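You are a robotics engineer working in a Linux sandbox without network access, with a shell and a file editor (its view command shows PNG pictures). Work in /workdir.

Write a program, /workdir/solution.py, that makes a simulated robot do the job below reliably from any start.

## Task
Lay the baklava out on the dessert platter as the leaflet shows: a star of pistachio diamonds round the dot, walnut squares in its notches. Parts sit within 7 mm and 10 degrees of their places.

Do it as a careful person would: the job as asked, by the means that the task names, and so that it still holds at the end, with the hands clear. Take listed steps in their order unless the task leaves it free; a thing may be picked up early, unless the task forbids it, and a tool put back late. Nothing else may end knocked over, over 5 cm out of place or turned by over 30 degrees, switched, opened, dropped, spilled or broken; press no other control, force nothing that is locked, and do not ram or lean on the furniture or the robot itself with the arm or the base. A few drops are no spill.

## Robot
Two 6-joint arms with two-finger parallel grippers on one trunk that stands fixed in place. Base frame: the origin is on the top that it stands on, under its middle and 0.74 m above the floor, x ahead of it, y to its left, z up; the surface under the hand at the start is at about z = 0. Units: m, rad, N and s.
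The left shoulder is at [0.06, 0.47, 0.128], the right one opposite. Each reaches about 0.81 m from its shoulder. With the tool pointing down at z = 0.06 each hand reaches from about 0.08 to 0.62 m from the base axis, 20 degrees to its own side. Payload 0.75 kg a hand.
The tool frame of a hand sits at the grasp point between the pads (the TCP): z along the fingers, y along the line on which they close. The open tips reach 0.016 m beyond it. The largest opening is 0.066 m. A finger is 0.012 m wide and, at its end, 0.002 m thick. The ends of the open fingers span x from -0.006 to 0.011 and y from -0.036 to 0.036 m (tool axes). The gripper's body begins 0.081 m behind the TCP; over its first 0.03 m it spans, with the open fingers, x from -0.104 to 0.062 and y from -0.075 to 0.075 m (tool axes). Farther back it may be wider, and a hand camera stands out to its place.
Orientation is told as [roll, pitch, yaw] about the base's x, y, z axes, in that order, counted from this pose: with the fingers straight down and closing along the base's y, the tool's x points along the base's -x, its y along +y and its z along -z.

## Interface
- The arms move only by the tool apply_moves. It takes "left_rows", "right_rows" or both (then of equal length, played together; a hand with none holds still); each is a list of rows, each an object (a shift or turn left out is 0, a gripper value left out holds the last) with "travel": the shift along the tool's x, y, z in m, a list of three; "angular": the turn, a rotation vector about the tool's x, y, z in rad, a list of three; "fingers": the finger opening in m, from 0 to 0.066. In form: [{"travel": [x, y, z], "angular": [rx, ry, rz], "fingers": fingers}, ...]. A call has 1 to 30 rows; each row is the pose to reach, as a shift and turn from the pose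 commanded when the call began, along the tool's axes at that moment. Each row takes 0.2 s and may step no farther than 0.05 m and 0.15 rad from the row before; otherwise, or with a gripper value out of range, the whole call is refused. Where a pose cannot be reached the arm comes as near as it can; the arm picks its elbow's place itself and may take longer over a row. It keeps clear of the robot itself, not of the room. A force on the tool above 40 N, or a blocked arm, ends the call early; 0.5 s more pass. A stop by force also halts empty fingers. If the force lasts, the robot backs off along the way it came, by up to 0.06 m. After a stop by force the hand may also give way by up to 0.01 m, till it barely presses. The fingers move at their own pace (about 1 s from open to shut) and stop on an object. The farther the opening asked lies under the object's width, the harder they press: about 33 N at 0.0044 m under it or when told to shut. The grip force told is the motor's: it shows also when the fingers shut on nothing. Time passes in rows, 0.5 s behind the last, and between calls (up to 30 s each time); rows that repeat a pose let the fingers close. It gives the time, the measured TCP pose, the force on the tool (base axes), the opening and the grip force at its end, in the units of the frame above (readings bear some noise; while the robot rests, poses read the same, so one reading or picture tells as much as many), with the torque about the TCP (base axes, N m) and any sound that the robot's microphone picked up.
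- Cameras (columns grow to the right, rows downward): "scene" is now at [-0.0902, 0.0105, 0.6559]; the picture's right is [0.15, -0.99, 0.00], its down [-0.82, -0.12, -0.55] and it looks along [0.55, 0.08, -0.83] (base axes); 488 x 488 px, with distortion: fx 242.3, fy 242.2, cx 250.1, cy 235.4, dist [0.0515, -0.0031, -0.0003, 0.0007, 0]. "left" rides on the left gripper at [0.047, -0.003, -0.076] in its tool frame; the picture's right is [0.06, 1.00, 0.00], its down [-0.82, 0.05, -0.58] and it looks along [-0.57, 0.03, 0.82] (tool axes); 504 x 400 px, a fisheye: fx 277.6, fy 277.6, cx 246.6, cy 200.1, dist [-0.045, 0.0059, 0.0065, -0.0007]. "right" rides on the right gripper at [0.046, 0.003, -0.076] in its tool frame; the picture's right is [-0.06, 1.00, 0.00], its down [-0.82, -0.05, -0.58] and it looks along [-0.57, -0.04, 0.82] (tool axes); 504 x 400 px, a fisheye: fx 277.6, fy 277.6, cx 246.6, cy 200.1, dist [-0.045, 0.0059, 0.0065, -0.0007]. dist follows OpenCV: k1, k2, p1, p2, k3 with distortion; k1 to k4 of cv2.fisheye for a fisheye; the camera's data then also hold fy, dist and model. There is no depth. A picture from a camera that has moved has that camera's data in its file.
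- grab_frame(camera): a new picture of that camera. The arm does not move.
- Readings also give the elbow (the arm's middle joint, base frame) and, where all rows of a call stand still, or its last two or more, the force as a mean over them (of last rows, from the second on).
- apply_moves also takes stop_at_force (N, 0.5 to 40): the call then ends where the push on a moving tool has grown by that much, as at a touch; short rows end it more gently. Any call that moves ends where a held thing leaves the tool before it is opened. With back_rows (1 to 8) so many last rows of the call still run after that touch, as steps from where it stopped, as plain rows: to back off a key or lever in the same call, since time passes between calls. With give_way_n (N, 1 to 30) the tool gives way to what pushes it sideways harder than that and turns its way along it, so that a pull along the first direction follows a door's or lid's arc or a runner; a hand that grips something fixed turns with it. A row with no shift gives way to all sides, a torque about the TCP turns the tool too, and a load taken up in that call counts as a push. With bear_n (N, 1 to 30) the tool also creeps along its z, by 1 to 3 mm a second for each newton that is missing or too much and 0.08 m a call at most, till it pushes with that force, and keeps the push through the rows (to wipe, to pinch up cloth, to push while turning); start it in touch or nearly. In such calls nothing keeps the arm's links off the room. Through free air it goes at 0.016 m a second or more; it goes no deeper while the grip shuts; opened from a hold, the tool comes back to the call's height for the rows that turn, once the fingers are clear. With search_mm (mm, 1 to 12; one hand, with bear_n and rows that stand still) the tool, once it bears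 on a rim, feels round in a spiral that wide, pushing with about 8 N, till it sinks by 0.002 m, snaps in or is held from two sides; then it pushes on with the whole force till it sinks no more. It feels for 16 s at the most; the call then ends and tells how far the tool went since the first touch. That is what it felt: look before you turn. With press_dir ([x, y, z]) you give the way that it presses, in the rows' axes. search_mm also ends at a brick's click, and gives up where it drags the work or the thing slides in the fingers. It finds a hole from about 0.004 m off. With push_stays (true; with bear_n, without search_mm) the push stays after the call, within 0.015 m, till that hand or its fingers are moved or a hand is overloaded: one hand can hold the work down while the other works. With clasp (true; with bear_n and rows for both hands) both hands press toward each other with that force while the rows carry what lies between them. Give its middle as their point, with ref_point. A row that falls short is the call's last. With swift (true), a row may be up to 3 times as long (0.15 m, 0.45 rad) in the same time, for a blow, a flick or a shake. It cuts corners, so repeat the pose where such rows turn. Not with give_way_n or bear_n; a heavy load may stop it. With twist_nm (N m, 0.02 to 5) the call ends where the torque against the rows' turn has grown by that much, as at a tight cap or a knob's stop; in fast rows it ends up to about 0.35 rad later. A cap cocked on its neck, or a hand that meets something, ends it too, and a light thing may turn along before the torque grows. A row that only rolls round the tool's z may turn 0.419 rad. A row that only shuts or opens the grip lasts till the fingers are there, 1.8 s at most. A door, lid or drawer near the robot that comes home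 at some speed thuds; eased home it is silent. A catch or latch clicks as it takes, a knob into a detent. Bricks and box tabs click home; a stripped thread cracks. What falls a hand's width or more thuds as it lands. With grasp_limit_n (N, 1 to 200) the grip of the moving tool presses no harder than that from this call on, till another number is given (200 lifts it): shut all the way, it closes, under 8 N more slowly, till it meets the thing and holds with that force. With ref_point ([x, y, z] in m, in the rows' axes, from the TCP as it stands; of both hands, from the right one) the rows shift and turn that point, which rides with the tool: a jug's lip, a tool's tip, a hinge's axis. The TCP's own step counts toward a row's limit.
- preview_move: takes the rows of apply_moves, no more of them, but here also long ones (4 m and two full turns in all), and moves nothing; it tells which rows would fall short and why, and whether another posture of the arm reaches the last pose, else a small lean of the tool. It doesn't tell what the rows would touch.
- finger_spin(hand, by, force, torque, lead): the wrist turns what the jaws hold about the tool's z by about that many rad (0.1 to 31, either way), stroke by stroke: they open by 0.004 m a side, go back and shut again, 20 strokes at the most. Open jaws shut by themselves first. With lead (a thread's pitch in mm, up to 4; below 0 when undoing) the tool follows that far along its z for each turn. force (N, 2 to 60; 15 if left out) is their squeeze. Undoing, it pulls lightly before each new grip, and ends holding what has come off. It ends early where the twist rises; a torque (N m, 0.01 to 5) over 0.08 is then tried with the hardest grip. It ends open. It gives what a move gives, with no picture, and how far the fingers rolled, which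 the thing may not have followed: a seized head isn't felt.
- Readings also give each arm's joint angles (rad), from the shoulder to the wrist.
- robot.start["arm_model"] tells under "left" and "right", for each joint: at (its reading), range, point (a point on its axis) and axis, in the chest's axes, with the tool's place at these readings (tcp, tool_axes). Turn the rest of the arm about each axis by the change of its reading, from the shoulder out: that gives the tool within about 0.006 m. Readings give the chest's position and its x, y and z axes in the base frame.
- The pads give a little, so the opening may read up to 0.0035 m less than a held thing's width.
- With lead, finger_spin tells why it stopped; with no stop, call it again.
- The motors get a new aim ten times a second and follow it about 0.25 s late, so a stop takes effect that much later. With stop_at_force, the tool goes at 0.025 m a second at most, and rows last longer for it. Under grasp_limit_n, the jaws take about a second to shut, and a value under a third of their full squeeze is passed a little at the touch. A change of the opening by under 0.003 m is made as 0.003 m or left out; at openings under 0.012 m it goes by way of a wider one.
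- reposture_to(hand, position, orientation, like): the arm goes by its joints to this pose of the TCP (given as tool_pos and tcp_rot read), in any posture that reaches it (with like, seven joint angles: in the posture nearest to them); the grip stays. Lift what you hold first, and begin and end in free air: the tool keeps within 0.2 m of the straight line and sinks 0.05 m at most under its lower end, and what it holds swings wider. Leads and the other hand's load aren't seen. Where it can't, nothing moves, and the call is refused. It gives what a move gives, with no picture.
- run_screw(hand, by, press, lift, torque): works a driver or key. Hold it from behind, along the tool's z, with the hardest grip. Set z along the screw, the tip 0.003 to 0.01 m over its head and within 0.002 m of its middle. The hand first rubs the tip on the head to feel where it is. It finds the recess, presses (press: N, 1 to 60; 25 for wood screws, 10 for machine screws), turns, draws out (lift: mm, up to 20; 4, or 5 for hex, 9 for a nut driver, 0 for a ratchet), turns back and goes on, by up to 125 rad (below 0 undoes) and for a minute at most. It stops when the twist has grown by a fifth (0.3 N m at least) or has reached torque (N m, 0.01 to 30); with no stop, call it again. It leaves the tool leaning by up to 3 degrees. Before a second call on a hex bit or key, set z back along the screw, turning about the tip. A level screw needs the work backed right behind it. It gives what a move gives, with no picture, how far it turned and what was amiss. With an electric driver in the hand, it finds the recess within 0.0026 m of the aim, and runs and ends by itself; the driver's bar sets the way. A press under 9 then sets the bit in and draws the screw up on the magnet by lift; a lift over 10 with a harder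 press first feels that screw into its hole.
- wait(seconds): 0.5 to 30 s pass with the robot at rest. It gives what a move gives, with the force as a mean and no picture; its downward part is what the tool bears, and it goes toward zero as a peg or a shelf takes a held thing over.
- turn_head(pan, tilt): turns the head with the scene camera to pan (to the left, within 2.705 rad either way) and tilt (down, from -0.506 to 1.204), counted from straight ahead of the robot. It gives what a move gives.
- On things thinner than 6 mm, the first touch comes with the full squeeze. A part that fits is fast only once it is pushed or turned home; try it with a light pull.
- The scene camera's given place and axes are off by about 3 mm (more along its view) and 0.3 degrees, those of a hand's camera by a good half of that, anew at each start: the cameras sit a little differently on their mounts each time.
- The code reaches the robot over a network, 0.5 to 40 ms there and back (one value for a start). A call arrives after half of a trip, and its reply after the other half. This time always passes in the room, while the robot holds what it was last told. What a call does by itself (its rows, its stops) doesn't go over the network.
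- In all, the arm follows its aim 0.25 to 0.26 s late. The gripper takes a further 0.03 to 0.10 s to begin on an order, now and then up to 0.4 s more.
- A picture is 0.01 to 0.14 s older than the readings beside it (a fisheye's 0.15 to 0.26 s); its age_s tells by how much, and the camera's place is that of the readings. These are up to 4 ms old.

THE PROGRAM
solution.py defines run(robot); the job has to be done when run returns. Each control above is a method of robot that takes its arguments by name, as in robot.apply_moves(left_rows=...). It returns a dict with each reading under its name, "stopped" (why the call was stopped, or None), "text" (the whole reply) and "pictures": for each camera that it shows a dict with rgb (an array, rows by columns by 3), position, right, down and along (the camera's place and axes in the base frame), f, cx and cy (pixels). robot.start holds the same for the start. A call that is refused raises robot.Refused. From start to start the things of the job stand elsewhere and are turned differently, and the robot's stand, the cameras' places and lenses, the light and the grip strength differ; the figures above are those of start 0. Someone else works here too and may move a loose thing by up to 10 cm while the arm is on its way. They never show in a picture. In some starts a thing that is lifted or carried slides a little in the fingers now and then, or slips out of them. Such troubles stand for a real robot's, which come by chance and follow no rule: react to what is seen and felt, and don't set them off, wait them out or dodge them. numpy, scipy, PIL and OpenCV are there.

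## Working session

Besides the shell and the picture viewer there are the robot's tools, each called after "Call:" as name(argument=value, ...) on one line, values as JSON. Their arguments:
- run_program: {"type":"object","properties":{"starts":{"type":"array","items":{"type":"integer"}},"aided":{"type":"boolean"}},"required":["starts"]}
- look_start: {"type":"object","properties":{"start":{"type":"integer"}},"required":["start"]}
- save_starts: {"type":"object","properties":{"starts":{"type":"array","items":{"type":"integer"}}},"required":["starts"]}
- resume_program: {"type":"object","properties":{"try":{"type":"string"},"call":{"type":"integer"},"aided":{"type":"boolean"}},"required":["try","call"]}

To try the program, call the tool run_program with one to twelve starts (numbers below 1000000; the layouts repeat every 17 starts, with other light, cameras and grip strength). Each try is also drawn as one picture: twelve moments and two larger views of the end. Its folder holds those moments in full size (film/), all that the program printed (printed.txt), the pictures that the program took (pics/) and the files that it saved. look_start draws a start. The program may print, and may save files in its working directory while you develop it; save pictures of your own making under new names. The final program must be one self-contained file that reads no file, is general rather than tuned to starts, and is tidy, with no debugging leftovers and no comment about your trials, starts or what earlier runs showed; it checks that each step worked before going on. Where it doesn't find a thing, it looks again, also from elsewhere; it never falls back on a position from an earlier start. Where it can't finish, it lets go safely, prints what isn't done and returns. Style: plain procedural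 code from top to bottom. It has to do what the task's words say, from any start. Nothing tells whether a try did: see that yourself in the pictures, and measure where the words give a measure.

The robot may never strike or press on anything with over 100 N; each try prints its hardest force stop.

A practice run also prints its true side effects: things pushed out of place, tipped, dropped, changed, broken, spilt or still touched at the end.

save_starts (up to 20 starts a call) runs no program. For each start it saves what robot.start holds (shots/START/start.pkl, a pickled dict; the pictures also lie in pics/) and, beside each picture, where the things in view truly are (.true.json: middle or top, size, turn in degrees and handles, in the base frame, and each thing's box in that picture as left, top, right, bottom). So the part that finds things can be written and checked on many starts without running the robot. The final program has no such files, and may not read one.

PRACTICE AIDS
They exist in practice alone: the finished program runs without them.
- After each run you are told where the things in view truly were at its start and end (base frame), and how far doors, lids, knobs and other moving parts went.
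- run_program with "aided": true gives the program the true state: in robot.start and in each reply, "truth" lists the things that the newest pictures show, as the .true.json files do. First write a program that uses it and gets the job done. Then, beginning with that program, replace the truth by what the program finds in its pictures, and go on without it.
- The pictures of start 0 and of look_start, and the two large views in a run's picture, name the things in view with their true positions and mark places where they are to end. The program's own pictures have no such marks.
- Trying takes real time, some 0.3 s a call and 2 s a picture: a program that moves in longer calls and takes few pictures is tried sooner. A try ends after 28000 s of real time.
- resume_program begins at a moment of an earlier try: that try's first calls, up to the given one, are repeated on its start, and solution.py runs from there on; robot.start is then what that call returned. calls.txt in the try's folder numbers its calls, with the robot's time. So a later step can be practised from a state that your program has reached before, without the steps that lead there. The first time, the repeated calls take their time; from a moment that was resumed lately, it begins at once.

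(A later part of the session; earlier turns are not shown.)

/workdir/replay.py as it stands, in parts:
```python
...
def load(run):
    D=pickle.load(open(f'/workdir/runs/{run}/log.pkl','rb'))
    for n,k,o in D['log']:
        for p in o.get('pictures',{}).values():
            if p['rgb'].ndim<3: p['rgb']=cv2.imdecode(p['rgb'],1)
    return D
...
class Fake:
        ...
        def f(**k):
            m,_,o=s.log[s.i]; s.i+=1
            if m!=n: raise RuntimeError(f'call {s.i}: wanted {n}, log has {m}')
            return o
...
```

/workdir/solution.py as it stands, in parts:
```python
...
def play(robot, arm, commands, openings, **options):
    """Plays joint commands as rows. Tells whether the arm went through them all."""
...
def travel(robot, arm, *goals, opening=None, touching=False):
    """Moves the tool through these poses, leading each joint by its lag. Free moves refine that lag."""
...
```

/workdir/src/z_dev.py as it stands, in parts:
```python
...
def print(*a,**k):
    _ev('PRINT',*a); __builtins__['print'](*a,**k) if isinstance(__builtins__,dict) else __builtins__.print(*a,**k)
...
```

```bash
cd /workdir && for s in 16 8 1; do echo == $s; python3 sm.py 014_start$s | cut -c1-230; done; for s in 0 1 3 5 8 16; do echo == mv $s; python3 mv.py 014_start$s; done
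```

```text
== 16
 | 10 n=0  
 L0 (-0.0,-42.7) via pick@21 2.4^38.4 H20.0 f99 d4.4 0.7^20.3 1.0^-0.7 | 32 n=1 +p155:45.3/68 
 R0 (-0.0,-42.7) pick@39 9.6^39.9 1.1^41.4 H20.0 f99 d4.6 1.2^19.8 0.6^-0.6 | 52 n=1 +p268:3.7/1 -p155:45.3/68 
 L0 (42.7,0.0) via pick@61 6.3^44.4 H20.0 f79 d5.8 0.4^20.5 0.5^-1.3 | 72 n=2 +p157:60.7/69 
 R0 (42.7,0.0) pick@80 8.6^39.4 1.2^41.4 H11.4 f39 d3.8 0.3^20.2 0.3^-1.2 | 93 n=2 +p359:0.7/0 -p157:60.7/69 
 L-8 (-42.7,0.0) pick@103 4.0^42.0 H4.8 f38 d5.0 0.3^22.3 1.0^0.2 | 114 n=3 +p180:2.7/0 
 L0 (0.0,42.7) pick@122 1.7^39.6 H7.6 f26 d6.4 1.1^17.9 1.1^-0.6 | 133 n=4 +p91:2.7/0 
 L0 (-30.2,-30.2) via pick@142 4.1^40.2 H17.0 f25 d5.6 1.4^19.5 0.9^-1.2 | 153 n=5 +p157:61.4/69 
 R0 (-30.2,-30.2) pick@160 9.3^42.4 0.8^41.8 H4.6 f0 d6.9 1.0^20.7 1.3^8.2 0.8^7.8 0.7^8.9 | 177 n=5 +p225:1.2/1 p269:3.2/1 -p157:61.4/69 
 L0 (30.2,-30.2) via pick@187 6.9^47.6 H17.2 f24 d5.2 1.7^15.0 0.9^-1.0 | 198 n=6 +p157:59.9/68 
 R0 (30.2,-30.2) pick@205 9.2^43.9 0.7^39.8 H3.9 f2 d5.9 0.6^20.1 0.5^8.0 | 218 n=6 +p315:1.3/0 -p157:59.9/68 
 L-8 (30.2,30.2) pick@227 3.2^46.6 H4.3 f0 d7.1 0.8^18.9 1.4^9.6 0.4^11.0 0.5^11.1 1.0^10.1 | 244 n=7 +p46:0.7/1 
 L0 (-30.2,30.2) pick@252 3.5^41.3 H4.5 f2 d3.8 0.7^18.2 1.0^4.3 0.8^6.0 | 265 n=8 +p135:0.2/1 
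 R0 (-30.1,72.6) RECOVER@278 pick FAIL@278 | 280 n=8  
 R0 (-30.1,72.6) pick@289 2.0^44.2 0.9^42.3 H4.4 f1 d6.4 2.7^20.9 1.5^9.5 0.6^9.0 | 304 n=9 +w112:1.5/1 
 R-8 (72.6,30.1) pick@312 1.7^42.4 H5.5 f1 d6.4 1.2^20.3 1.4^8.7 2.1^6.7 0.2^8.7 | 327 n=10 +w22:1.2/1 
 R0 (-72.6,-30.1) pick@336 1.2^43.3 H4.1 f-0 d6.4 1.4^20.1 1.4^8.1 2.1^5.8 1.3^7.4 | 351 n=11 +w204:2.9/1 
 R0 (30.1,-72.6) pick@360 2.0^44.0 H4.3 f1 d7.3 1.9^18.9 1.9^3.2 1.0^3.1 | 373 n=12 p265:4.4/2 +w291:2.3/1 
 R-8 (30.1,72.6) pick@381 5.9^43.9 H5.0 f1 d6.6 0.9^18.0 0.9^7.7 | 392 n=13 +w67:1.2/0 
 R0 (-72.6,30.1) pick@401 6.8^44.8 H5.2 f1 d6.0 5.3^18.9 1.2^7.1 1.5^7.0 | 414 n=14 +w158:3.6/1 
 R0 (72.6,-30.1) pick@423 3.4^44.8 H4.4 f0 d6.7 0.1^19.7 0.5^7.6 | 434 n=15 p181:2.7/0 +w337:1.5/1 
 R-24 (-30.1,-72.6) nofollow pick FAIL@442 | 444 n=15 p180:1.4/2 
 R0 (-30.1,-72.6) pick@452 0.5^41.2 H1.8 f0 d6.6 1.9^20.3 0.7^7.2 | 463 n=16 p181:2.7/0 +w246:5.2/0 

== 8
 | 10 n=0  
 L0 (-0.0,-42.7) via pick@21 2.0^44.7 H20.0 f99 d6.0 0.7^19.8 0.6^-1.4 | 33 n=1 +p111:60.2/68 
 R0 (-0.0,-42.7) pick@41 9.9^41.0 0.5^42.8 H20.0 f99 d5.3 0.9^20.9 0.6^-1.1 | 54 n=1 +p270:2.9/0 -p111:60.2/68 
 L0 (42.7,0.0) via pick@65 7.4^41.7 H20.0 f78 d4.0 0.7^19.4 0.4^-0.3 | 76 n=2 +p112:61.3/68 
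 R0 (42.7,0.0) pick@86 10.8^43.0 2.1^40.7 H10.0 f36 d5.7 0.3^21.4 0.6^0.0 | 99 n=2 +p358:1.7/1 -p112:61.3/68 
 L0 (-42.7,0.0) via pick@110 9.1^44.9 0.8^41.9 H20.0 f78 d4.6 0.7^18.7 0.5^-1.2 | 123 n=3 +p112:60.2/68 
 R0 (-42.7,0.0) pick@133 10.9^42.6 1.0^41.9 H5.1 f27 d5.2 1.1^19.4 1.0^-0.9 | 146 n=3 +p179:1.5/0 -p112:60.2/68 
 L-8 (0.0,42.7) pick@155 51.6^45.3 0.8^39.7 H20.0 f58 d5.3 0.4^20.8 2.0^1.4 1.8^-0.7 | 170 n=4 +p112:59.0/67 
 R0 (0.0,42.7) pick@178 9.8^40.9 0.9^43.8 H5.8 f25 d4.6 0.4^20.1 1.2^-0.7 | 191 n=4 +p89:1.7/0 -p112:59.0/67 
 L0 (-30.2,-30.2) via pick@203 7.6^44.6 H20.0 f20 d4.7 1.0^19.0 1.3^-1.5 | 214 n=5 +p112:61.5/68 
 R0 (-30.2,-30.2) pick@223 9.9^41.1 1.6^41.8 H4.2 f1 d5.0 0.4^20.9 0.9^7.1 | 236 n=5 +p225:2.6/1 -p112:61.5/68 
 L0 (30.2,-30.2) via RECOVER@247 pick FAIL@247 | 249 n=5  
 L0 (30.2,-30.2) via pick@257 1.7^39.7 H20.0 f21 d2.5 0.9^18.4 1.1^-1.3 | 268 n=6 +p111:59.5/68 
 R0 (30.2,-30.2) pick@276 9.2^44.3 1.3^40.6 H3.4 f-1 d7.1 0.3^20.5 0.6^9.9 | 289 n=6 p1:0.8/1 +p314:0.6/2 -p111:59.5/68 
 L0 (30.2,30.2) via pick@300 8.2^45.2 0.7^43.5 H20.0 f21 d4.2 2.1^20.5 0.6^-1.2 | 313 n=7 +p112:60.7/68 
 R0 (30.2,30.2) pick@320 9.0^38.9 1.5^41.5 H3.1 f-0 d4.5 0.8^21.7 0.7^7.7 | 333 n=7 +p45:1.0/2 -p112:60.7/68 
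 L-8 (-30.2,30.2) pick@342 8.2^44.0 0.6^43.9 H4.3 f0 d6.0 1.0^24.3 SLIP_IN_FAIL@351 | 358 n=7 p44:2.5/0 
 1.5^45.0 H4.4 f0 d6.3 0.4^28.0 SLIP_IN_FAIL@364 | 371 n=7  
 2.5^44.1 H20.0 f26 d5.3 1.0^21.8 0.5^1.4 | 382 n=8 +p113:61.6/68 
 R0 (-30.2,30.2) pick@389 10.8^43.0 1.8^42.3 H3.7 f0 d6.3 1.1^21.0 0.6^7.8 | 402 n=8 +p135:1.7/1 -p113:61.6/68 
 R0 (-30.1,72.6) pick@413 6.4^43.2 H4.8 f3 d5.4 0.3^19.8 0.3^6.3 | 424 n=9 +w113:1.3/1 
 R0 (72.6,30.1) pick@433 6.1^44.2 H3.4 f-0 d5.9 1.0^20.9 1.0^6.5 | 446 n=10 +w22:3.3/2 
 R0 (-72.6,-30.1) pick@455 8.8^41.6 1.2^41.8 H3.8 f1 d1.4 0.8^17.8 0.1^2.3 0.8^3.4 | 470 n=11 +w204:2.5/0 
 R0 (30.1,-72.6) pick@481 6.5^38.7 H3.8 f3 d0.9 0.9^20.0 0.4^2.1 | 492 n=12 +w291:3.2/0 
 R0 (30.1,72.6) pick@500 7.9^44.4 2.4^42.2 H3.5 f1 d5.4 0.6^21.2 1.0^6.7 | 513 n=13 +w66:2.6/1 
 R0 (-72.6,30.1) pick@521 7.4^40.5 H3.5 f1 d2.4 1.8^20.6 0.7^4.2 0.6^2.6 | 534 n=14 +w159:4.1/1 
 R0 (72.6,-30.1) pick@542 6.6^45.5 H5.4 f1 d7.8 0.8^20.9 0.6^8.6 | 553 n=15 +w337:1.5/1 
 R0 (-30.1,-72.6) pick@561 3.8^43.9 H2.9 f-1 d6.6 2.1^19.1 0.6^10.7 1.1^8.1 | 574 n=16 +w247:3.9/1 

== 1
 | 10 n=0  
 L-16 (-0.0,-42.7) pick@21 3.8^44.0 H20.0 f99 d6.8 0.7^20.4 0.8^0.7 | 32 n=1 +p271:2.9/0 
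 L-8 (42.7,0.0) pick@40 3.3^43.5 H9.2 f23 d5.5 0.7^20.1 1.3^1.9 | 51 n=2 +p359:1.3/1 
 L0 (-42.7,0.0) pick@61 2.7^41.8 0.5^42.4 H5.6 f24 d7.3 0.9^22.0 2.5^1.2 1.7^1.3 | 77 n=3 +p181:2.1/1 
 L0 (0.0,42.7) pick@85 0.8^41.4 H6.5 f26 d6.0 0.3^20.9 0.5^0.2 | 96 n=4 +p91:0.9/0 
 L-16 (30.2,-30.2) pick@104 2.8^44.8 H4.0 f-1 d6.6 1.3^15.9 1.3^8.7 0.4^10.7 | 117 n=5 +p315:0.8/0 
 L-8 (-30.2,-30.2) pick@126 1.5^45.7 H3.5 f-1 d5.7 1.1^17.7 1.1^5.7 0.8^6.8 0.6^7.5 | 141 n=6 +p224:2.2/1 
 L0 (-30.2,30.2) pick@151 0.6^42.2 H3.9 f-0 d6.1 0.2^20.6 0.9^7.3 | 163 n=7 +p135:3.2/0 
 L0 (30.2,30.2) pick@172 1.5^41.6 1.8^42.5 1.8^41.9 H4.6 f1 d5.7 0.2^21.4 0.5^7.2 | 189 n=8 +p46:1.6/1 
 R0 (-30.1,72.6) pick@200 14.9^42.6 0.7^41.5 H3.8 f0 d5.7 1.1^19.7 0.1^6.5 | 213 n=9 p271:1.9/1 +w114:2.0/0 
 R0 (72.6,30.1) pick@222 1.8^42.0 0.2^41.3 H5.6 f2 d4.4 1.4^19.2 1.2^6.7 | 235 n=10 +w21:4.3/1 
 R0 (-72.6,-30.1) pick@244 1.7^42.4 H4.2 f0 d6.0 2.2^21.0 0.9^7.8 0.4^5.6 0.7^6.5 | 259 n=11 +w204:3.3/0 
 R0 (30.1,-72.6) pick@267 1.4^43.6 H3.7 f-1 d6.7 0.7^20.4 0.5^6.9 | 278 n=12 +w291:3.3/0 
 R0 (30.1,72.6) pick@286 0.4^42.7 1.0^40.8 H3.9 f1 d6.0 1.3^20.9 1.3^5.8 1.5^6.9 1.0^7.6 | 305 n=13 +w67:3.0/0 
 R0 (-72.6,30.1) pick@313 1.5^43.7 H4.2 f-0 d6.6 1.0^20.2 0.3^10.3 1.4^9.6 | 326 n=14 +w158:0.9/1 
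 R0 (72.6,-30.1) pick@337 2.4^45.4 H4.0 f-0 d6.7 1.1^21.2 0.5^7.5 | 348 n=15 +w337:2.1/0 
 R0 (-30.1,-72.6) pick@357 1.6^45.0 H3.7 f1 d6.7 1.4^21.2 1.4^8.8 2.8^8.8 0.6^8.3 | 372 n=16 +w247:3.4/0 

== mv 0
115 set_fingers 0.0312 -> 0.0309 :: p229 out 0 tan 0 z -7 yaw 0 tilt 0
139 set_fingers 0.0312 -> 0.0308 :: p319 out 1 tan -1 z -9 yaw 0 tilt 0
161 set_fingers 0.0312 -> 0.0307 :: p140 out 0 tan 0 z -5 yaw 0 tilt 0
200 set_fingers 0.0312 -> 0.0309 :: p51 out 0 tan 1 z -7 yaw -1 tilt 0
248 set_fingers 0.0445 -> 0.0442 :: w117 out 0 tan 0 z -6 yaw 0 tilt 0
286  :: w25 out 11 tan 8 z -38 yaw -1 tilt 0
316 set_fingers 0.0445 -> 0.0441 :: w206 out 0 tan 0 z -10 yaw 0 tilt 0
335 set_fingers 0.0445 -> 0.0442 :: w295 out 0 tan 0 z -7 yaw -1 tilt 0
393 set_fingers 0.0445 -> 0.0442 :: w72 out 1 tan 0 z -4 yaw 0 tilt 0
422 set_fingers 0.0449 -> 0.0447 :: w161 out -0 tan 1 z -8 yaw 0 tilt 0
448 set_fingers 0.0447 -> 0.0445 :: w340 out 0 tan 0 z -7 yaw 0 tilt 0
== mv 1
48 set_fingers 0.0367 -> 0.0372 :: p359 out 1 tan 1 z -2 yaw 1 tilt 0
74 set_fingers 0.0369 -> 0.0372 :: p180 out 1 tan -1 z -2 yaw 0 tilt 0
114 set_fingers 0.0313 -> 0.0312 :: p314 out 0 tan 0 z -10 yaw -1 tilt 0
138 set_fingers 0.0313 -> 0.0312 :: p223 out -1 tan -1 z -8 yaw 0 tilt 0
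160 set_fingers 0.0313 -> 0.031 :: p134 out 1 tan -1 z -7 yaw 0 tilt 0
186 set_fingers 0.0311 -> 0.0308 :: p45 out 0 tan 0 z -6 yaw 0 tilt 0
210 set_fingers 0.0447 -> 0.0444 :: w113 out -2 tan 1 z -6 yaw -1 tilt 0
230 travel right z 50.4 err [1.0, 0.4, -0.4] :: w21 out 0 tan 0 z -13 yaw 1 tilt 4
232 set_fingers 0.0445 -> 0.0442 :: w21 out 0 tan 0 z -7 yaw -2 tilt 0
256 set_fingers 0.0445 -> 0.0442 :: w202 out 0 tan 0 z -7 yaw 0 tilt 0
275 set_fingers 0.0445 -> 0.0442 :: w290 out 0 tan 0 z -6 yaw -1 tilt 0
301 set_fingers 0.0449 -> 0.0444 :: w66 out 1 tan -1 z -8 yaw 0 tilt 0
345 set_fingers 0.0449 -> 0.0446 :: w336 out -1 tan 1 z -7 yaw 0 tilt 0
369 set_fingers 0.0449 -> 0.0446 :: w246 out 0 tan -1 z -9 yaw -1 tilt 0
== mv 3
115 set_fingers 0.0313 -> 0.031 :: p269 out 1 tan 2 z 0 yaw 0 tilt 0; p220 out -1 tan -1 z -8 yaw 0 tilt 0
135 set_fingers 0.0312 -> 0.0309 :: p311 out 1 tan 0 z -7 yaw 1 tilt 0
155 set_fingers 0.0313 -> 0.031 :: p131 out -1 tan 1 z -8 yaw 0 tilt 0
176 set_fingers 0.0314 -> 0.031 :: p39 out 0 tan 0 z -7 yaw 1 tilt 0
218 set_fingers 0.0447 -> 0.0444 :: p134 out -1 tan 2 z 0 yaw 3 tilt 0
261 set_fingers 0.0447 -> 0.0444 :: w19 out 0 tan 0 z -7 yaw -1 tilt 0
322 set_fingers 0.0447 -> 0.0439 :: w199 out 0 tan 0 z -7 yaw 0 tilt 0
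392 travel left z 207.1 err [-0.9, 1.0, -0.2] :: p134 out -0 tan 7 z -161 yaw 185 tilt 0
394 travel left z 207.1 err [1.6, -0.3, -0.6] :: p175 out -1 tan 4 z -163 yaw 181 tilt 0
396 travel left z 85.6 err [-2.4, 1.2, 1.0] :: p85 out 1 tan 6 z -162 yaw 3 tilt 0
407 set_fingers 0.0449 -> 0.0446 :: w289 out 0 tan 0 z -6 yaw 0 tilt 0
473 set_fingers 0.0448 -> 0.0445 :: w60 out 0 tan 0 z -7 yaw 0 tilt 0
563 set_fingers 0.0447 -> 0.0448 :: w333 out 0 tan 0 z -8 yaw 0 tilt 0
586 set_fingers 0.0447 -> 0.0444 :: w243 out -1 tan -0 z -7 yaw 0 tilt 0
== mv 5
108 set_fingers 0.0314 -> 0.0317 :: p316 out 0 tan 0 z -9 yaw 0 tilt 0
127 set_fingers 0.0314 -> 0.031 :: p227 out 1 tan 1 z -9 yaw 0 tilt 0; p271 out 1 tan 2 z 0 yaw 0 tilt 0
147 set_fingers 0.0314 -> 0.031 :: p133 out 0 tan -1 z -7 yaw -1 tilt 0
166 set_fingers 0.0314 -> 0.031 :: p43 out 0 tan 0 z -8 yaw 0 tilt 0
211 set_fingers 0.0447 -> 0.0443 :: p137 out -1 tan 3 z 0 yaw 0 tilt 0; w112 out 0 tan 0 z -8 yaw 0 tilt 0
245 set_fingers 0.0501 -> 0.0504 :: w248 out 1 tan -1 z -2 yaw -1 tilt 0
264 set_fingers 0.0447 -> 0.0443 :: p357 out -1 tan -2 z 0 yaw -2 tilt 0; w23 out 0 tan 0 z -6 yaw 0 tilt 0
290 set_fingers 0.0447 -> 0.0446 :: w203 out 1 tan 1 z -7 yaw -1 tilt 0
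342 set_fingers 0.0447 -> 0.0443 :: w292 out 1 tan -0 z -9 yaw 0 tilt 0
361 set_fingers 0.0501 -> 0.0504 :: w247 out 1 tan -1 z -2 yaw 0 tilt 0
384 set_fingers 0.0447 -> 0.0443 :: w68 out 1 tan 1 z -7 yaw -1 tilt 0
446 set_fingers 0.0447 -> 0.0443 :: p134 out -1 tan -2 z 0 yaw -2 tilt 0; w157 out 1 tan -1 z -6 yaw 0 tilt 0
499 travel left z 208.4 err [2.9, -0.4, 2.2] :: p134 out 1 tan 4 z -163 yaw 271 tilt 0
501 travel left z 208.4 err [1.5, -0.5, 2.5] :: p180 out 6 tan 4 z -166 yaw 273 tilt 0
503  :: p91 out 1 tan 9 z -166 yaw -265 tilt 0
504 travel left z 87.8 err [2.3, -2.4, 4.7] :: p357 out -13 tan 12 z -78 yaw 30 tilt 0
517 set_fingers 0.0447 -> 0.0443 :: w336 out -0 tan 1 z -7 yaw 1 tilt 0
535 travel right z 70.2 err [0.7, -0.8, -2.3] :: p274 out 0 tan 2 z 0 yaw 1 tilt 0
== mv 8
233 set_fingers 0.0311 -> 0.031 :: p222 out 1 tan -1 z -6 yaw 0 tilt 0
286 set_fingers 0.0313 -> 0.0312 :: p312 out 0 tan -1 z -10 yaw 0 tilt 0; p0 out 1 tan 2 z 0 yaw 0 tilt 0
330 set_fingers 0.0315 -> 0.0312 :: p44 out 1 tan 1 z -8 yaw -1 tilt 0
379 set_fingers 0.0369 -> 0.0372 :: p112 out 1 tan 1 z -1 yaw 0 tilt 0
399 set_fingers 0.0314 -> 0.0311 :: p135 out -1 tan 1 z -8 yaw 0 tilt 0
421 set_fingers 0.0446 -> 0.0443 :: w113 out 0 tan 0 z -7 yaw 0 tilt 0
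441 set_fingers 0.0447 -> 0.0442 :: p46 out -1 tan 1 z 0 yaw 1 tilt 0; w21 out 0 tan 0 z -7 yaw -1 tilt 0
467 set_fingers 0.0446 -> 0.0443 :: p226 out -1 tan 3 z 0 yaw 2 tilt 0; w202 out 0 tan 0 z -5 yaw 0 tilt 0
489 set_fingers 0.0447 -> 0.0444 :: p265 out -1 tan -2 z 0 yaw 0 tilt 0; w290 out 1 tan -0 z -2 yaw 0 tilt 0
531 set_fingers 0.0443 -> 0.0442 :: w157 out 1 tan 0 z -4 yaw 0 tilt 0
550 set_fingers 0.0447 -> 0.0444 :: w336 out -1 tan -0 z -9 yaw -2 tilt 0
571 set_fingers 0.0443 -> 0.0442 :: w246 out -1 tan -0 z -7 yaw -1 tilt 0
== mv 16
174 set_fingers 0.0314 -> 0.0311 :: p227 out 1 tan 1 z -9 yaw 0 tilt 0
215 set_fingers 0.0311 -> 0.0308 :: p316 out 0 tan 0 z -8 yaw 0 tilt 0
241 set_fingers 0.0314 -> 0.0311 :: p47 out 0 tan 0 z -9 yaw 0 tilt 0
262 set_fingers 0.0314 -> 0.0311 :: p138 out -1 tan 1 z -6 yaw -1 tilt 0
301 set_fingers 0.0446 -> 0.0443 :: w114 out -0 tan -1 z -9 yaw -2 tilt 0
324 set_fingers 0.0449 -> 0.0446 :: w24 out 0 tan 1 z -8 yaw 1 tilt 0
348 set_fingers 0.0449 -> 0.0446 :: w205 out 0 tan 0 z -7 yaw 0 tilt 0
370 set_fingers 0.0446 -> 0.0443 :: p266 out 0 tan -3 z 0 yaw -2 tilt 0; w293 out 0 tan 0 z -4 yaw -1 tilt 0
389 set_fingers 0.0446 -> 0.044 :: p45 out -1 tan -1 z 0 yaw -3 tilt 0; w70 out -1 tan 1 z -8 yaw 0 tilt 0
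411 set_fingers 0.0449 -> 0.0446 :: w160 out -0 tan 1 z -8 yaw 0 tilt 0
460 set_fingers 0.0446 -> 0.0443 :: w247 out 0 tan 0 z -9 yaw -1 tilt 0
```

```bash
cd /workdir && ev(){ awk -v a=$2 -v b=$3 '$1>=a && $1<=b' runs/$1/events.txt | grep -v measure_platter | cut -c1-200; }; ev 014_start5 313 323; echo; ev 014_start5 389 398; echo; ev 014_start3 332 341; echo; ev 014_start3 380 388; echo;  ev 014_start5 531 546
```

```text
313 travel right True goal [269.7, -159.9, 230.4] err [1.8, 0.2, -1.2] rot [0.1, -0.3, 0.3] w 0.0659 t 523.8
314 find_supply walnut [289.7, -114.0, 40.6] around 3
314 plan_move right lean -16 place [30.1, -72.6, 25.6] direct
315 travel right True goal [289.6, -114.3, 93.1] err [-0.1, 1.0, 2.9] rot [0.3, 0.0, -0.2] w 0.0562 t 527.2
316 follow s 0.75 [291.1, -114.9, 40.7] moved [1.4, -0.9, 0.0] rot [0.5, -0.5, -0.8] n [-1.1, -2.4]
317 travel right True goal [290.9, -115.2, 51.1] err [-0.3, 0.4, 1.4] rot [0.0, -0.0, 0.2] w 0.0562 t 529.7
318 follow s 0.75 [289.0, -116.7, 41.5] moved [-2.1, -1.8, 0.8] rot [0.2, -0.4, -1.4] n [-1.6, -2.6]
319 travel right True goal [288.8, -117.0, 51.9] err [0.5, 1.3, 0.0] rot [0.1, 0.0, 0.0] w 0.0562 t 531.0
320 travel right True goal [288.8, -117.0, 51.9] err [0.4, -0.1, -0.7] rot [-0.1, 0.1, -0.4] w 0.0562 t 532.1
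321 set_fingers 0.0000 -> 0.0 at [288.3, -116.4, 51.8]
322 set_fingers 0.0147 -> 0.0151 at [288.3, -116.4, 51.8]
323 travel right True goal [288.3, -116.4, 93.8] err [-1.3, -0.9, -1.1] rot [-0.3, 0.2, 0.5] w 0.0151 t 540.2
323 let_go .
323 pick False

389 travel right True goal [286.2, -153.1, 230.4] err [-1.9, -1.0, -1.4] rot [0.1, -0.1, 0.1] w 0.0659 t 650.9
390 find_supply walnut [310.8, -114.9, 43.6] around 3
390 plan_move right lean -8 place [-72.6, 30.1, 25.6] via [-35.6, -85.9, 25.6]
391 travel right True goal [311.4, -113.3, 96.0] err [0.5, -0.7, -1.2] rot [-0.2, 0.2, -0.1] w 0.0569 t 654.2
392 follow s 0.67 [313.8, -116.0, 39.7] moved [3.0, -1.1, -3.9] rot [0.3, -0.3, -0.6] n [-0.8, -1.9]
393 travel right True goal [314.3, -114.4, 50.1] err [0.5, -0.7, -0.7] rot [-0.4, 0.1, -0.2] w 0.0569 t 656.7
394 follow s 0.77 [312.0, -117.1, 40.8] moved [-1.7, -1.2, 1.1] rot [0.3, -0.4, -1.5] n [-1.2, -2.2]
395 travel right True goal [312.5, -115.7, 51.2] err [1.1, -0.2, 0.2] rot [0.2, -0.0, 0.3] w 0.0569 t 658.0
396 set_fingers 0.0000 -> 0.0007 at [314.1, -115.9, 51.7]
397 set_fingers 0.0154 -> 0.0158 at [313.7, -116.5, 51.5]
398 travel right True goal [313.7, -116.5, 93.5] err [1.3, -0.5, 1.1] rot [-0.2, -0.2, -0.4] w 0.0158 t 665.9
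398 let_go .
398 pick False

332 follow s 0.98 [416.5, -143.3, 29.4] moved [-1.5, 0.1, 0.6] rot [0.3, -1.1, 0.3] n [-1.9, -0.4]
333 travel right True goal [418.1, -142.9, 39.8] err [0.0, -0.1, 0.6] rot [-0.1, 0.0, 0.1] w 0.0556 t 552.2
334 set_fingers 0.0000 -> 0.0415 at [418.8, -142.4, 40.6]
335 travel right True goal [418.8, -142.4, 82.6] err [0.5, 0.3, 0.1] rot [-0.2, 0.2, -0.3] w 0.0415 t 556.1
335 pick True
336 travel right True goal [373.1, 29.5, 85.9] err [0.2, 0.0, -0.6] rot [0.1, -0.1, -0.0] w 0.0415 t 559.0
337 follow s 0.77 [371.9, 26.7, 74.5] moved [-0.4, -1.1, -0.5] rot [0.7, -0.2, 0.8] n [-0.3, -0.9]
337 left_to_go 2.9 40.8
337 hover shift [1.3, -2.0] body 3.5 finger -0 depth 5.1
338 travel right True goal [375.6, 27.9, 77.0] err [0.7, -0.5, -0.4] rot [-0.2, -0.0, -0.2] w 0.0415 t 560.7
339 travel right True goal [375.6, 27.9, 64.4] err [0.7, 1.1, 6.4] rot [0.3, -0.1, 0.2] w 0.0415 t 562.0
340 follow s 0.73 [374.5, 25.2, 59.8] moved [-0.4, -0.9, -0.2] rot [2.2, -0.8, -0.3] n [-0.9, -2.5]
340 left_to_go 0.5 26.2
340 slip_in False
341 travel right True goal [376.4, 29.0, 86.6] err [0.2, 0.3, -2.0] rot [-0.3, 0.2, -0.1] w 0.0415 t 563.7

380 follow s 0.84 [372.9, 27.6, 40.8] moved [0.1, -0.0, 0.0] rot [0.1, 0.3, -0.4] n [0.4, -0.4]
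380 left_to_go 1.4 8.8
381 travel left True goal [375.5, 26.5, 50.3] err [0.0, -0.1, -1.8] rot [0.1, 0.3, 0.1] w 0.0416 t 625.7
382 follow s 0.92 [372.1, 28.5, 38.6] moved [0.1, -0.0, 0.0] rot [0.1, 0.5, 0.1] n [0.8, -0.3]
382 left_to_go 1.4 3.4
383 travel left True goal [376.2, 25.4, 50.3] err [-0.2, 0.4, -2.0] rot [-0.1, -0.0, 0.1] w 0.0416 t 627.1
384 follow s 0.92 [372.6, 27.9, 38.4] moved [-0.1, 0.0, 0.0] rot [-0.1, -0.0, -0.0] n [-0.1, 0.1]
384 left_to_go 0.5 5.4
385 travel left True goal [376.3, 25.6, 50.3] err [0.8, -1.5, 5.1] rot [-0.3, -0.2, -0.2] w 0.0416 t 628.5
386 follow s 0.81 [373.8, 26.2, 45.5] moved [-0.1, 0.0, 0.0] rot [-0.2, -0.3, 0.0] n [-0.5, 0.5]
386 left_to_go 1.8 10.9
387 travel left True goal [376.3, 25.6, 50.3] err [0.8, -2.0, 3.2] rot [-0.7, -0.5, -0.0] w 0.0416 t 630.2
388 follow s 0.78 [373.7, 25.5, 43.5] moved [-0.0, -0.0, -0.0] rot [-0.0, -0.1, -0.1] n [-0.5, 0.7]
388 left_to_go 2.2 10.3
388 lower_to_tops False

531 travel right True goal [480.5, -269.7, 81.7] err [0.5, -0.4, 2.0] rot [0.0, -0.2, -0.1] w 0.0414 t 891.6
531 pick True
532 travel right True goal [364.0, 32.7, 85.9] err [-0.4, 1.3, 0.5] rot [0.0, -0.2, 0.1] w 0.0414 t 895.2
533 follow s 0.69 [354.4, 29.9, 69.7] moved [-7.4, -3.3, -6.5] rot [0.5, -0.7, -0.3] n [-0.9, -0.5]
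533 left_to_go 7.4 36.8
533 hover shift [-0.8, -2.0] body 5.0 finger 4 depth -0.8
534 travel right True goal [367.2, 40.9, 82.8] err [-1.5, -0.4, 1.3] rot [0.3, 0.3, 0.2] w 0.0414 t 897.1
535 travel right True goal [367.2, 40.9, 70.2] err [0.7, -0.8, -2.3] rot [-0.4, -0.0, -0.1] w 0.0414 t 898.4
536 follow s 0.66 [358.7, 35.7, 50.7] moved [0.1, 0.1, -0.6] rot [-0.1, -0.4, -0.3] n [-0.4, 0.4]
536 left_to_go 0.7 17.8
536 slip_in True
537 travel right True goal [367.5, 40.6, 51.3] err [-0.5, 0.9, -2.1] rot [-0.1, -0.1, 0.3] w 0.0414 t 900.3
538 follow s 0.92 [364.1, 40.0, 33.7] moved [6.4, 3.0, 1.7] rot [1.1, -2.2, 0.0] n [-2.3, -1.0]
538 left_to_go 7.4 -0.4
539 travel right True goal [361.1, 38.2, 51.0] err [-0.1, 1.6, 2.2] rot [0.3, -0.1, -0.1] w 0.0414 t 902.0
540 follow s 0.89 [356.3, 37.6, 38.4] moved [-1.2, -0.6, 0.6] rot [1.7, -2.9, 0.1] n [-2.9, -2.0]
540 left_to_go 0.8 5.2
541 travel right True goal [362.4, 39.7, 50.5] err [0.9, -0.7, 2.8] rot [0.1, -0.1, -0.2] w 0.0414 t 904.1
542 follow s 0.78 [359.0, 36.8, 37.8] moved [1.1, 0.4, -1.0] rot [-0.5, 0.7, -0.5] n [0.6, 0.4]
542 left_to_go 0.8 5.2
543 travel right True goal [362.6, 38.3, 50.6] err [0.1, -1.9, 0.6] rot [-0.1, 0.2, -0.2] w 0.0414 t 905.9
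544 follow s 0.83 [358.3, 34.2, 36.0] moved [-0.2, -0.0, 0.2] rot [-0.3, 0.0, -0.1] n [0.2, 0.3]
544 left_to_go 2.0 1.7
544 lower_to_tops True
545 set_fingers 0.0447 -> 0.0443 at [362.5, 36.4, 49.9]
546 travel right True goal [362.5, 36.4, 81.4] err [0.3, 0.2, 2.3] rot [0.3, -0.2, -0.1] w 0.0443 t 908.9
546 let_go .
```

```bash
cd /workdir && cat show.py | head -30; python3 show.py 014_start5:314,316,318,390,392,394; cat > tr.py <<'E'
"""tr.py RUN call,call x y : truth near a point"""
import pickle,sys,numpy as np
L=pickle.load(open(f'/workdir/runs/{sys.argv[1]}/log.pkl','rb'))['log']
x,y=float(sys.argv[3])/1000,float(sys.argv[4])/1000; R=float(sys.argv[5])/1000 if len(sys.argv)>5 else 0.06
for c in map(int,sys.argv[2].split(',')):
    n,k,o=L[c-1]
    print(c,n,[ (h,o.get(h+'_tool_pos'),o.get(h+'_ft_force')) for h in ('left','right') if k.get(h+'_rows')],[(t['name'][0],t['centre'],t['yaw'],t['tilt']) for t in o.get('truth',[]) if 'bakl' in t['name'] and np.hypot(t['centre'][0]-x,t['centre'][1]-y)<R])
E
python3 tr.py 014_start5 314,318,390,394 300 -120 100;  python3 tr.py 014_start3 338,339,340 372 27
```

```text
"""show.py run:call[,call..] ... -> v/a.png montage (raw pictures from log.pkl)"""
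import sys,cv2,pickle,numpy as np
ims=[]
for a in sys.argv[1:]:
    run,calls=a.split(':')
    L=pickle.load(open(f'/workdir/runs/{run}/log.pkl','rb'))['log']
    for c in calls.split(','):
        i=int(c)-1
        while not L[i][2].get('pictures'): i-=1
        p=list(L[i][2]['pictures'].values())[0]
        im=cv2.resize(cv2.imdecode(p['rgb'],1)[...,::-1].copy(),(504,400))
        ims.append(cv2.putText(im,f'{run[-7:]} {i+1}',(5,390),0,0.6,(0,255,0),2))
n=4 if len(ims)>6 else 3 if len(ims)>4 else min(len(ims),2); ims+=[0*ims[0]]*(-len(ims)%n)
cv2.imwrite('/workdir/v/a.png',np.vstack([np.hstack(ims[i:i+n]) for i in range(0,len(ims),n)]))
314 grab_frame [] [('w', [0.296, -0.115, 0.022], -113.0, 11)]
318 grab_frame [] [('w', [0.296, -0.115, 0.022], -113.0, 11)]
390 grab_frame [] [('w', [0.318, -0.117, 0.023], -111.0, 13)]
394 grab_frame [] [('w', [0.318, -0.117, 0.023], -111.0, 13)]
338 apply_moves [('right', [0.3763, 0.0274, 0.0771], [-4.6, -8.2, -1.6])] [('p', [0.375, 0.07, 0.022], 131.0, 0), ('p', [0.345, 0.058, 0.022], -94.0, 0), ('w', [0.373, 0.025, 0.054], -27.0, 3)]
339 apply_moves [('right', [0.3765, 0.0292, 0.0712], [1.4, 2.7, 1.3])] [('p', [0.375, 0.07, 0.022], 131.0, 0), ('p', [0.345, 0.058, 0.022], -94.0, 0), ('w', [0.373, 0.027, 0.048], -27.0, 2)]
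340 grab_frame [] [('p', [0.375, 0.07, 0.022], 131.0, 0), ('p', [0.345, 0.058, 0.022], -94.0, 0), ('w', [0.373, 0.027, 0.048], -27.0, 2)]
```

View /workdir/v/a.png

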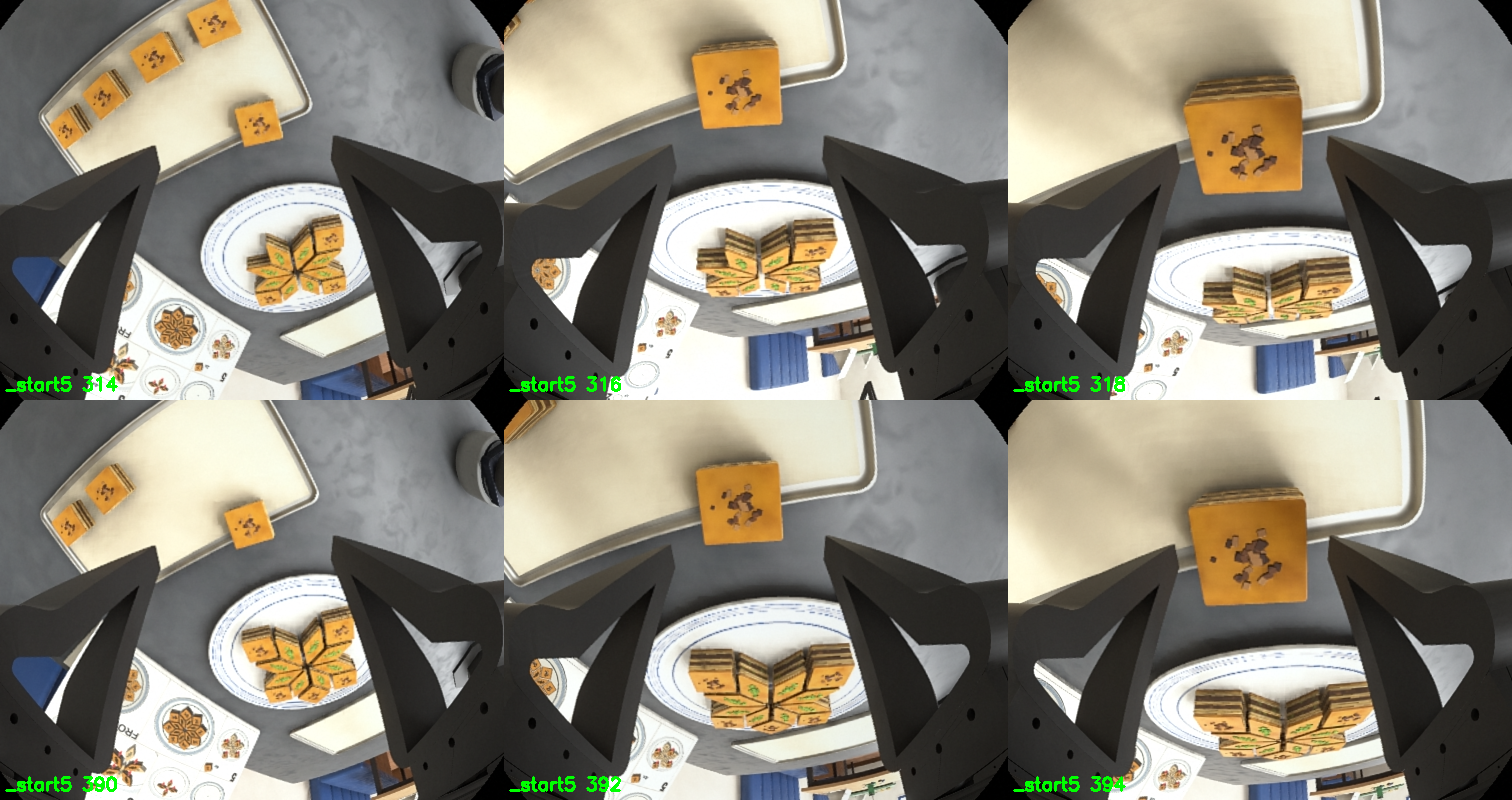

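```bash
cd /workdir && cat replay.py; cat ed.py; cat build.sh
```

```text
"""replay.py RUN : runs the present source against the logged replies (as long as the calls are of the same kind)."""
import pickle,sys,cv2,numpy as np
def load(run):
    D=pickle.load(open(f'/workdir/runs/{run}/log.pkl','rb'))
    for n,k,o in D['log']:
        for p in o.get('pictures',{}).values():
            if p['rgb'].ndim<3: p['rgb']=cv2.imdecode(p['rgb'],1)
    return D
def source(dev=False):
    return ''.join(open(f'/workdir/src/{n}.py').read() for n in ('a_base','b_move','c_see','d_plan','e_job')+(('z_dev',) if dev else ()))
class Fake:
    def __init__(s,D): s.start=D['start']; s.log=D['log']; s.i=0
    def __getattr__(s,n):
        def f(**k):
            m,_,o=s.log[s.i]; s.i+=1
            if m!=n: raise RuntimeError(f'call {s.i}: wanted {n}, log has {m}')
            return o
        return f
if __name__=='__main__':
    g={'_REPLAY':'/workdir/v/events.txt'}; exec(compile(source(True),'solution.py','exec'),g); g['run'](Fake(load(sys.argv[1])))
def sub(f,a,b):
    f='/workdir/src/'+f; s=open(f).read(); assert s.count(a)==1,(f,a,s.count(a)); open(f,'w').write(s.replace(a,b))
def between(f,a,b,new):
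    f='/workdir/src/'+f; s=open(f).read(); i=s.index(a); j=s.index(b,i) if b else len(s); open(f,'w').write(s[:i]+new+s[j:])
#!/bin/bash
cd /workdir/src
if [ "$1" = final ]; then cat a_base.py b_move.py c_see.py d_plan.py e_job.py > ../solution.py; else cat a_base.py b_move.py c_see.py d_plan.py e_job.py z_dev.py > ../solution.py; fi
python3 -m py_compile ../solution.py && wc -l ../solution.py
```

```bash
cd /workdir && cp -r src src_014 && cat > rp2.py <<'E'
import sys,pickle,numpy as np
from replay import load,Fake
run=sys.argv[1]; D=load(run)
g={'_REPLAY':'/workdir/v/events_%s.txt'%run}; exec(compile(open(f'/workdir/runs/{run}/solution.py').read(),'solution.py','exec'),g)
R=[]; play=g['play']; travel=g['travel']; cur={}
def p2(robot,arm,commands,openings,**k):
    q0=arm['q'].copy(); learnt=arm['learnt'].copy(); ok=play(robot,arm,commands,openings,**k)
    R.append(dict(call=len(g['_LOG']),arm=arm['name'],q0=q0,cmd=np.array(commands),q=arm['q'].copy(),learnt=learnt,ok=ok,load=arm['load'] is not None,
      goal=cur.get('goal'),touch=cur.get('touch'),lag=[g['lag'](dict(arm,learnt=learnt*0),arm['q'],w) for w in (1,-1)],J=g['forward'](arm,arm['q'])[1],tool=g['tool_pose'](arm),wo=g['wrist_offset'](arm,arm['read']),by=cur.get('by')))
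    return ok
import inspect
def t2(robot,arm,*goals,**k):
    cur['goal']=g['inverse'](arm,g['corrected'](arm,goals[-1],-1),arm['q']); cur['touch']=k.get('touching',False)
    cur['by']=[f.function for f in inspect.stack()[1:6] if f.function not in('w','t2')]
    o=travel(robot,arm,*goals,**k); cur.clear(); return o
g['play']=p2; g['travel']=t2
g['run'](Fake(D))
pickle.dump(R,open(f'/workdir/v/moves_{run}.pkl','wb'))
E
(for s in 0 1 3; do python3 rp2.py 014_start$s | cut -c1-100 ; done) & (for s in 5 8 16; do python3 rp2.py 014_start$s | cut -c1-100; done); wait
```

```text
calls 472 pics 167 sim 754.0 cpu 95 stops [(172, 'stopped in row 6 (left hand): the held t'), (286, 
n=16 blobs [] yaw 2.3 p136:1.5/1 p181:1.3/0 p225:1.1/0 p268:2.3/1 p314:1.7/0 p360:0.4/1 p46:1.3/0 p9
calls 549 pics 190 sim 918.3 cpu 113 stops [(224, 'stopped in row 9 (right hand): the held '), (308,
n=16 blobs [] yaw 1.7 p135:1.2/3 p185:4.9/1 p227:4.4/1 p273:3.2/0 p315:2.7/4 p354:5.1/2 p44:1.0/1 p9
calls 373 pics 136 sim 594.1 cpu 81 stops []
n=16 blobs [] yaw -0.4 p134:1.6/1 p180:2.7/1 p225:2.0/1 p269:2.1/1 p316:1.1/1 p360:1.7/0 p45:0.3/1 p
calls 575 pics 199 sim 938.8 cpu 116 stops [(245, 'stopped in row 6 (left hand): the held t')]
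n=16 blobs [] yaw 3.4 p135:1.6/1 p179:3.0/1 p1:1.4/2 p226:3.0/1 p267:3.1/2 p314:1.6/2 p47:1.7/0 p91:
calls 590 pics 210 sim 958.6 cpu 120 stops [(421, 'stopped in row 6 (right hand): the held ')]
n=16 blobs [] yaw -6.4 p141:5.0/3 p178:2.0/1 p225:0.6/3 p271:3.2/0 p315:1.5/1 p359:1.7/1 p42:3.1/1 p
calls 464 pics 168 sim 741.0 cpu 96 stops [(276, 'stopped in row 6 (right hand): the held ')]
n=16 blobs [] yaw 3.0 p135:0.2/1 p181:2.7/0 p225:2.9/1 p265:5.2/2 p313:2.3/0 p359:0.8/1 p44:0.8/4 p9
```

```bash
cd /workdir && cat > m9.py <<'E'
import pickle,glob,numpy as np,collections
np.set_printoptions(linewidth=220,precision=1,suppress=True)
S=collections.defaultdict(list)
for f in sorted(glob.glob('v/moves_014*')):
    for r in pickle.load(open(f,'rb')):
        if r['goal'] is None or not r['ok']: continue
        by=[b for b in r['by'] if b not in('move_and_check','settle','rise')][0]; 
        if by=='slip_in': by+=r['by'][0][:3]
        e=r['q']-r['goal']; e[5]=(e[5]+np.pi)%(2*np.pi)-np.pi; x=r['J']@e*1000
        S[by].append(x[:3]); 
        if by in('slip_inmov','lower_to_tops') and abs(x[2])>2.7:
            print(f[-11:-4],r['call'],r['arm'][0],by[-6:],'x',x[:3],'dq',(r['goal']-r['q0'])[:5]*1000,'e',e[:5]*1000,'q-cmd',(r['q']-r['cmd'][-1])[:3]*1000,'band',np.array(r['lag'])[:,1:3].T.ravel()*1000,'L',r['learnt'][:,1:3].T.ravel()*1000)
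for k,v in S.items():
    v=np.array(v); print(k,len(v),'mean',v.mean(0),'sd',v.std(0),'95%',np.percentile(abs(v),95,axis=0))
E
python3 m9.py
```

```text
_start1 108 l _inmov x [-0.6  1.6 -4.8] dq [ -0.1   6.7  29.7  -1.6 -39.2] e [ 0.3  3.4  8.2 -1.9 -2.3] q-cmd [-0.5 11.8  8.5] band [ 8.8 37.7  4.8 19.3] L [-0.5  3.  -4.5  3.7]
_start1 130 l _inmov x [-0.1  1.5 -3.5] dq [ -0.1   6.4  36.2  -1.8 -33.8] e [ 0.  -1.8 14.5 -2.3 -7.8] q-cmd [-1.8  4.6 16.9] band [ 9.1 38.4  4.8 19.4] L [-2.7  0.2 -2.5  7. ]
start16 126 l _inmov x [-0.7  0.7 -2.7] dq [  2.    5.2  40.7  -4.3 -46.6] e [ 0.4  2.9  3.8  0.2 -0.3] q-cmd [-5.6  8.5  4.4] band [ 8.8 37.6  4.8 19.3] L [-3.2  4.2 -4.2  0.3]
_start3 44 l _inmov x [-0.6  1.1 -4.1] dq [  0.5  11.   19.8  -0.8 -33.1] e [-0.1  2.5  9.7 -1.2 -9. ] q-cmd [ 1.2 10.5 12. ] band [ 7.3 32.8  4.3 18.6] L [ 0.7  1.3 -2.1  1.4]
_start3 339 r _inmov x [0.7 1.  6.4] dq [  0.5  -0.9  42.4   2.5 -43.4] e [ -0.5   0.1 -21.1   1.1  15.4] q-cmd [ -0.9  23.1 -13.8] band [ 9.1 38.5  4.8 19.4] L [-2.4  1.   2.5  5.8]
_start3 385 l o_tops x [ 0.8 -1.5  5.1] dq [-0.3  0.3 -5.  -0.2  4. ] e [  0.3  -1.8 -14.1   0.3   9.4] q-cmd [-0.4 24.7  6.5] band [ 8.6 37.1  4.7 19.2] L [ 5.1  2.1 -4.8  1.3]
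_start3 387 l o_tops x [ 0.8 -2.   3.2] dq [-0.7 10.3 -4.7  0.6 10.2] e [ 0.7 -6.7  1.4  0.9 -9.6] q-cmd [-0.   7.1 18.9] band [ 8.7 37.2  4.7 19.2] L [ 5.1  2.1 -4.8 -1.7]
_start3 557 l _inmov x [-0.7  0.7 -2.8] dq [  1.7   8.7  18.4  -4.7 -28. ] e [ 0.   0.8  8.2  0.  -5. ] q-cmd [-4.2 11.2 23.7] band [ 8.6 37.   4.7 19.2] L [ 1.8 -1.  10.8 10.2]
_start5 338 r _inmov x [-0.5 -1.9 -5.1] dq [  0.9   2.6  28.9  -0.7 -29. ] e [-0.8 -0.7 17.2 -1.1 -9.9] q-cmd [-0.4 11.6 21.8] band [ 9.  38.2  4.8 19.4] L [ 3.2  3.4 -0.2  0.1]
_start5 493 l _inmov x [ 1.6 -2.   3.1] dq [  1.2  -0.5  38.9  -1.3 -47.1] e [  0.1   0.5 -11.1   1.1  -0.2] q-cmd [ -9.7  40.1 -26.3] band [ 8.7 37.3  4.7 19.2] L [ 18.3  14.9 -20.  -20. ]
_start5 511 l o_tops x [ 1.4 -2.   2.8] dq [ -1.9  14.   31.8   7.1 -41.7] e [ 0.7 -1.4 -6.3  0.5 -3.6] q-cmd [  2.2  21.4 -17.1] band [ 8.6 37.   4.7 19.2] L [ 14.2  17.5 -15.5 -20. ]
_start5 541 r o_tops x [ 0.9 -0.7  2.8] dq [ -13.7   91.9 -170.5   34.8  133.9] e [-2.  -4.7 -0.1  0.4  2.4] q-cmd [ 2.8  9.2 21.9] band [ 9.5 39.7  4.9 19.6] L [ 4.4  3.5 -4.4  2.4]
_start8 363 l _inmov x [0.4 0.  6.5] dq [  0.4  -3.9  55.3   1.5 -48.5] e [ -0.8  -4.9 -11.5   0.5  11.7] q-cmd [-0.6 35.7 -3.6] band [ 9.3 39.2  4.9 19.5] L [1.6 1.4 3.1 1. ]
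face 283 mean [-0.  -0.1  0.1] sd [0.9 0.8 1.5] 95% [1.8 1.6 2.8]
park 80 mean [-0.6 -0.  -0.3] sd [0.9 1.2 1.2] 95% [1.9 2.7 2.5]
pick 512 mean [ 0.1 -0.  -0.1] sd [0.9 0.8 1.2] 95% [1.8 1.6 2.1]
hover 174 mean [0.1 0.2 0.1] sd [1.  0.8 1.2] 95% [2.1 1.7 2.6]
slip_inset 144 mean [ 0.  0. -0.] sd [0.7 0.8 1.8] 95% [1.4 1.6 2.9]
slip_inmov 128 mean [-0.   0.1 -0.2] sd [0.6 0.7 1.6] 95% [1.2 1.4 3. ]
lower_to_floor 62 mean [ 0.4 -0.1  0.8] sd [0.8 0.7 1. ] 95% [1.4 1.4 2.5]
let_go 124 mean [0.1 0.1 0.8] sd [0.5 0.7 1.6] 95% [1.  1.3 3.7]
lower_to_tops 137 mean [ 0. -0. -0.] sd [0.6 0.7 1.2] 95% [1.3 1.5 2.1]
lift_load 6 mean [ 0.4 -0.2 -0.3] sd [0.7 0.6 1.1] 95% [1.5 1.2 1.9]
```

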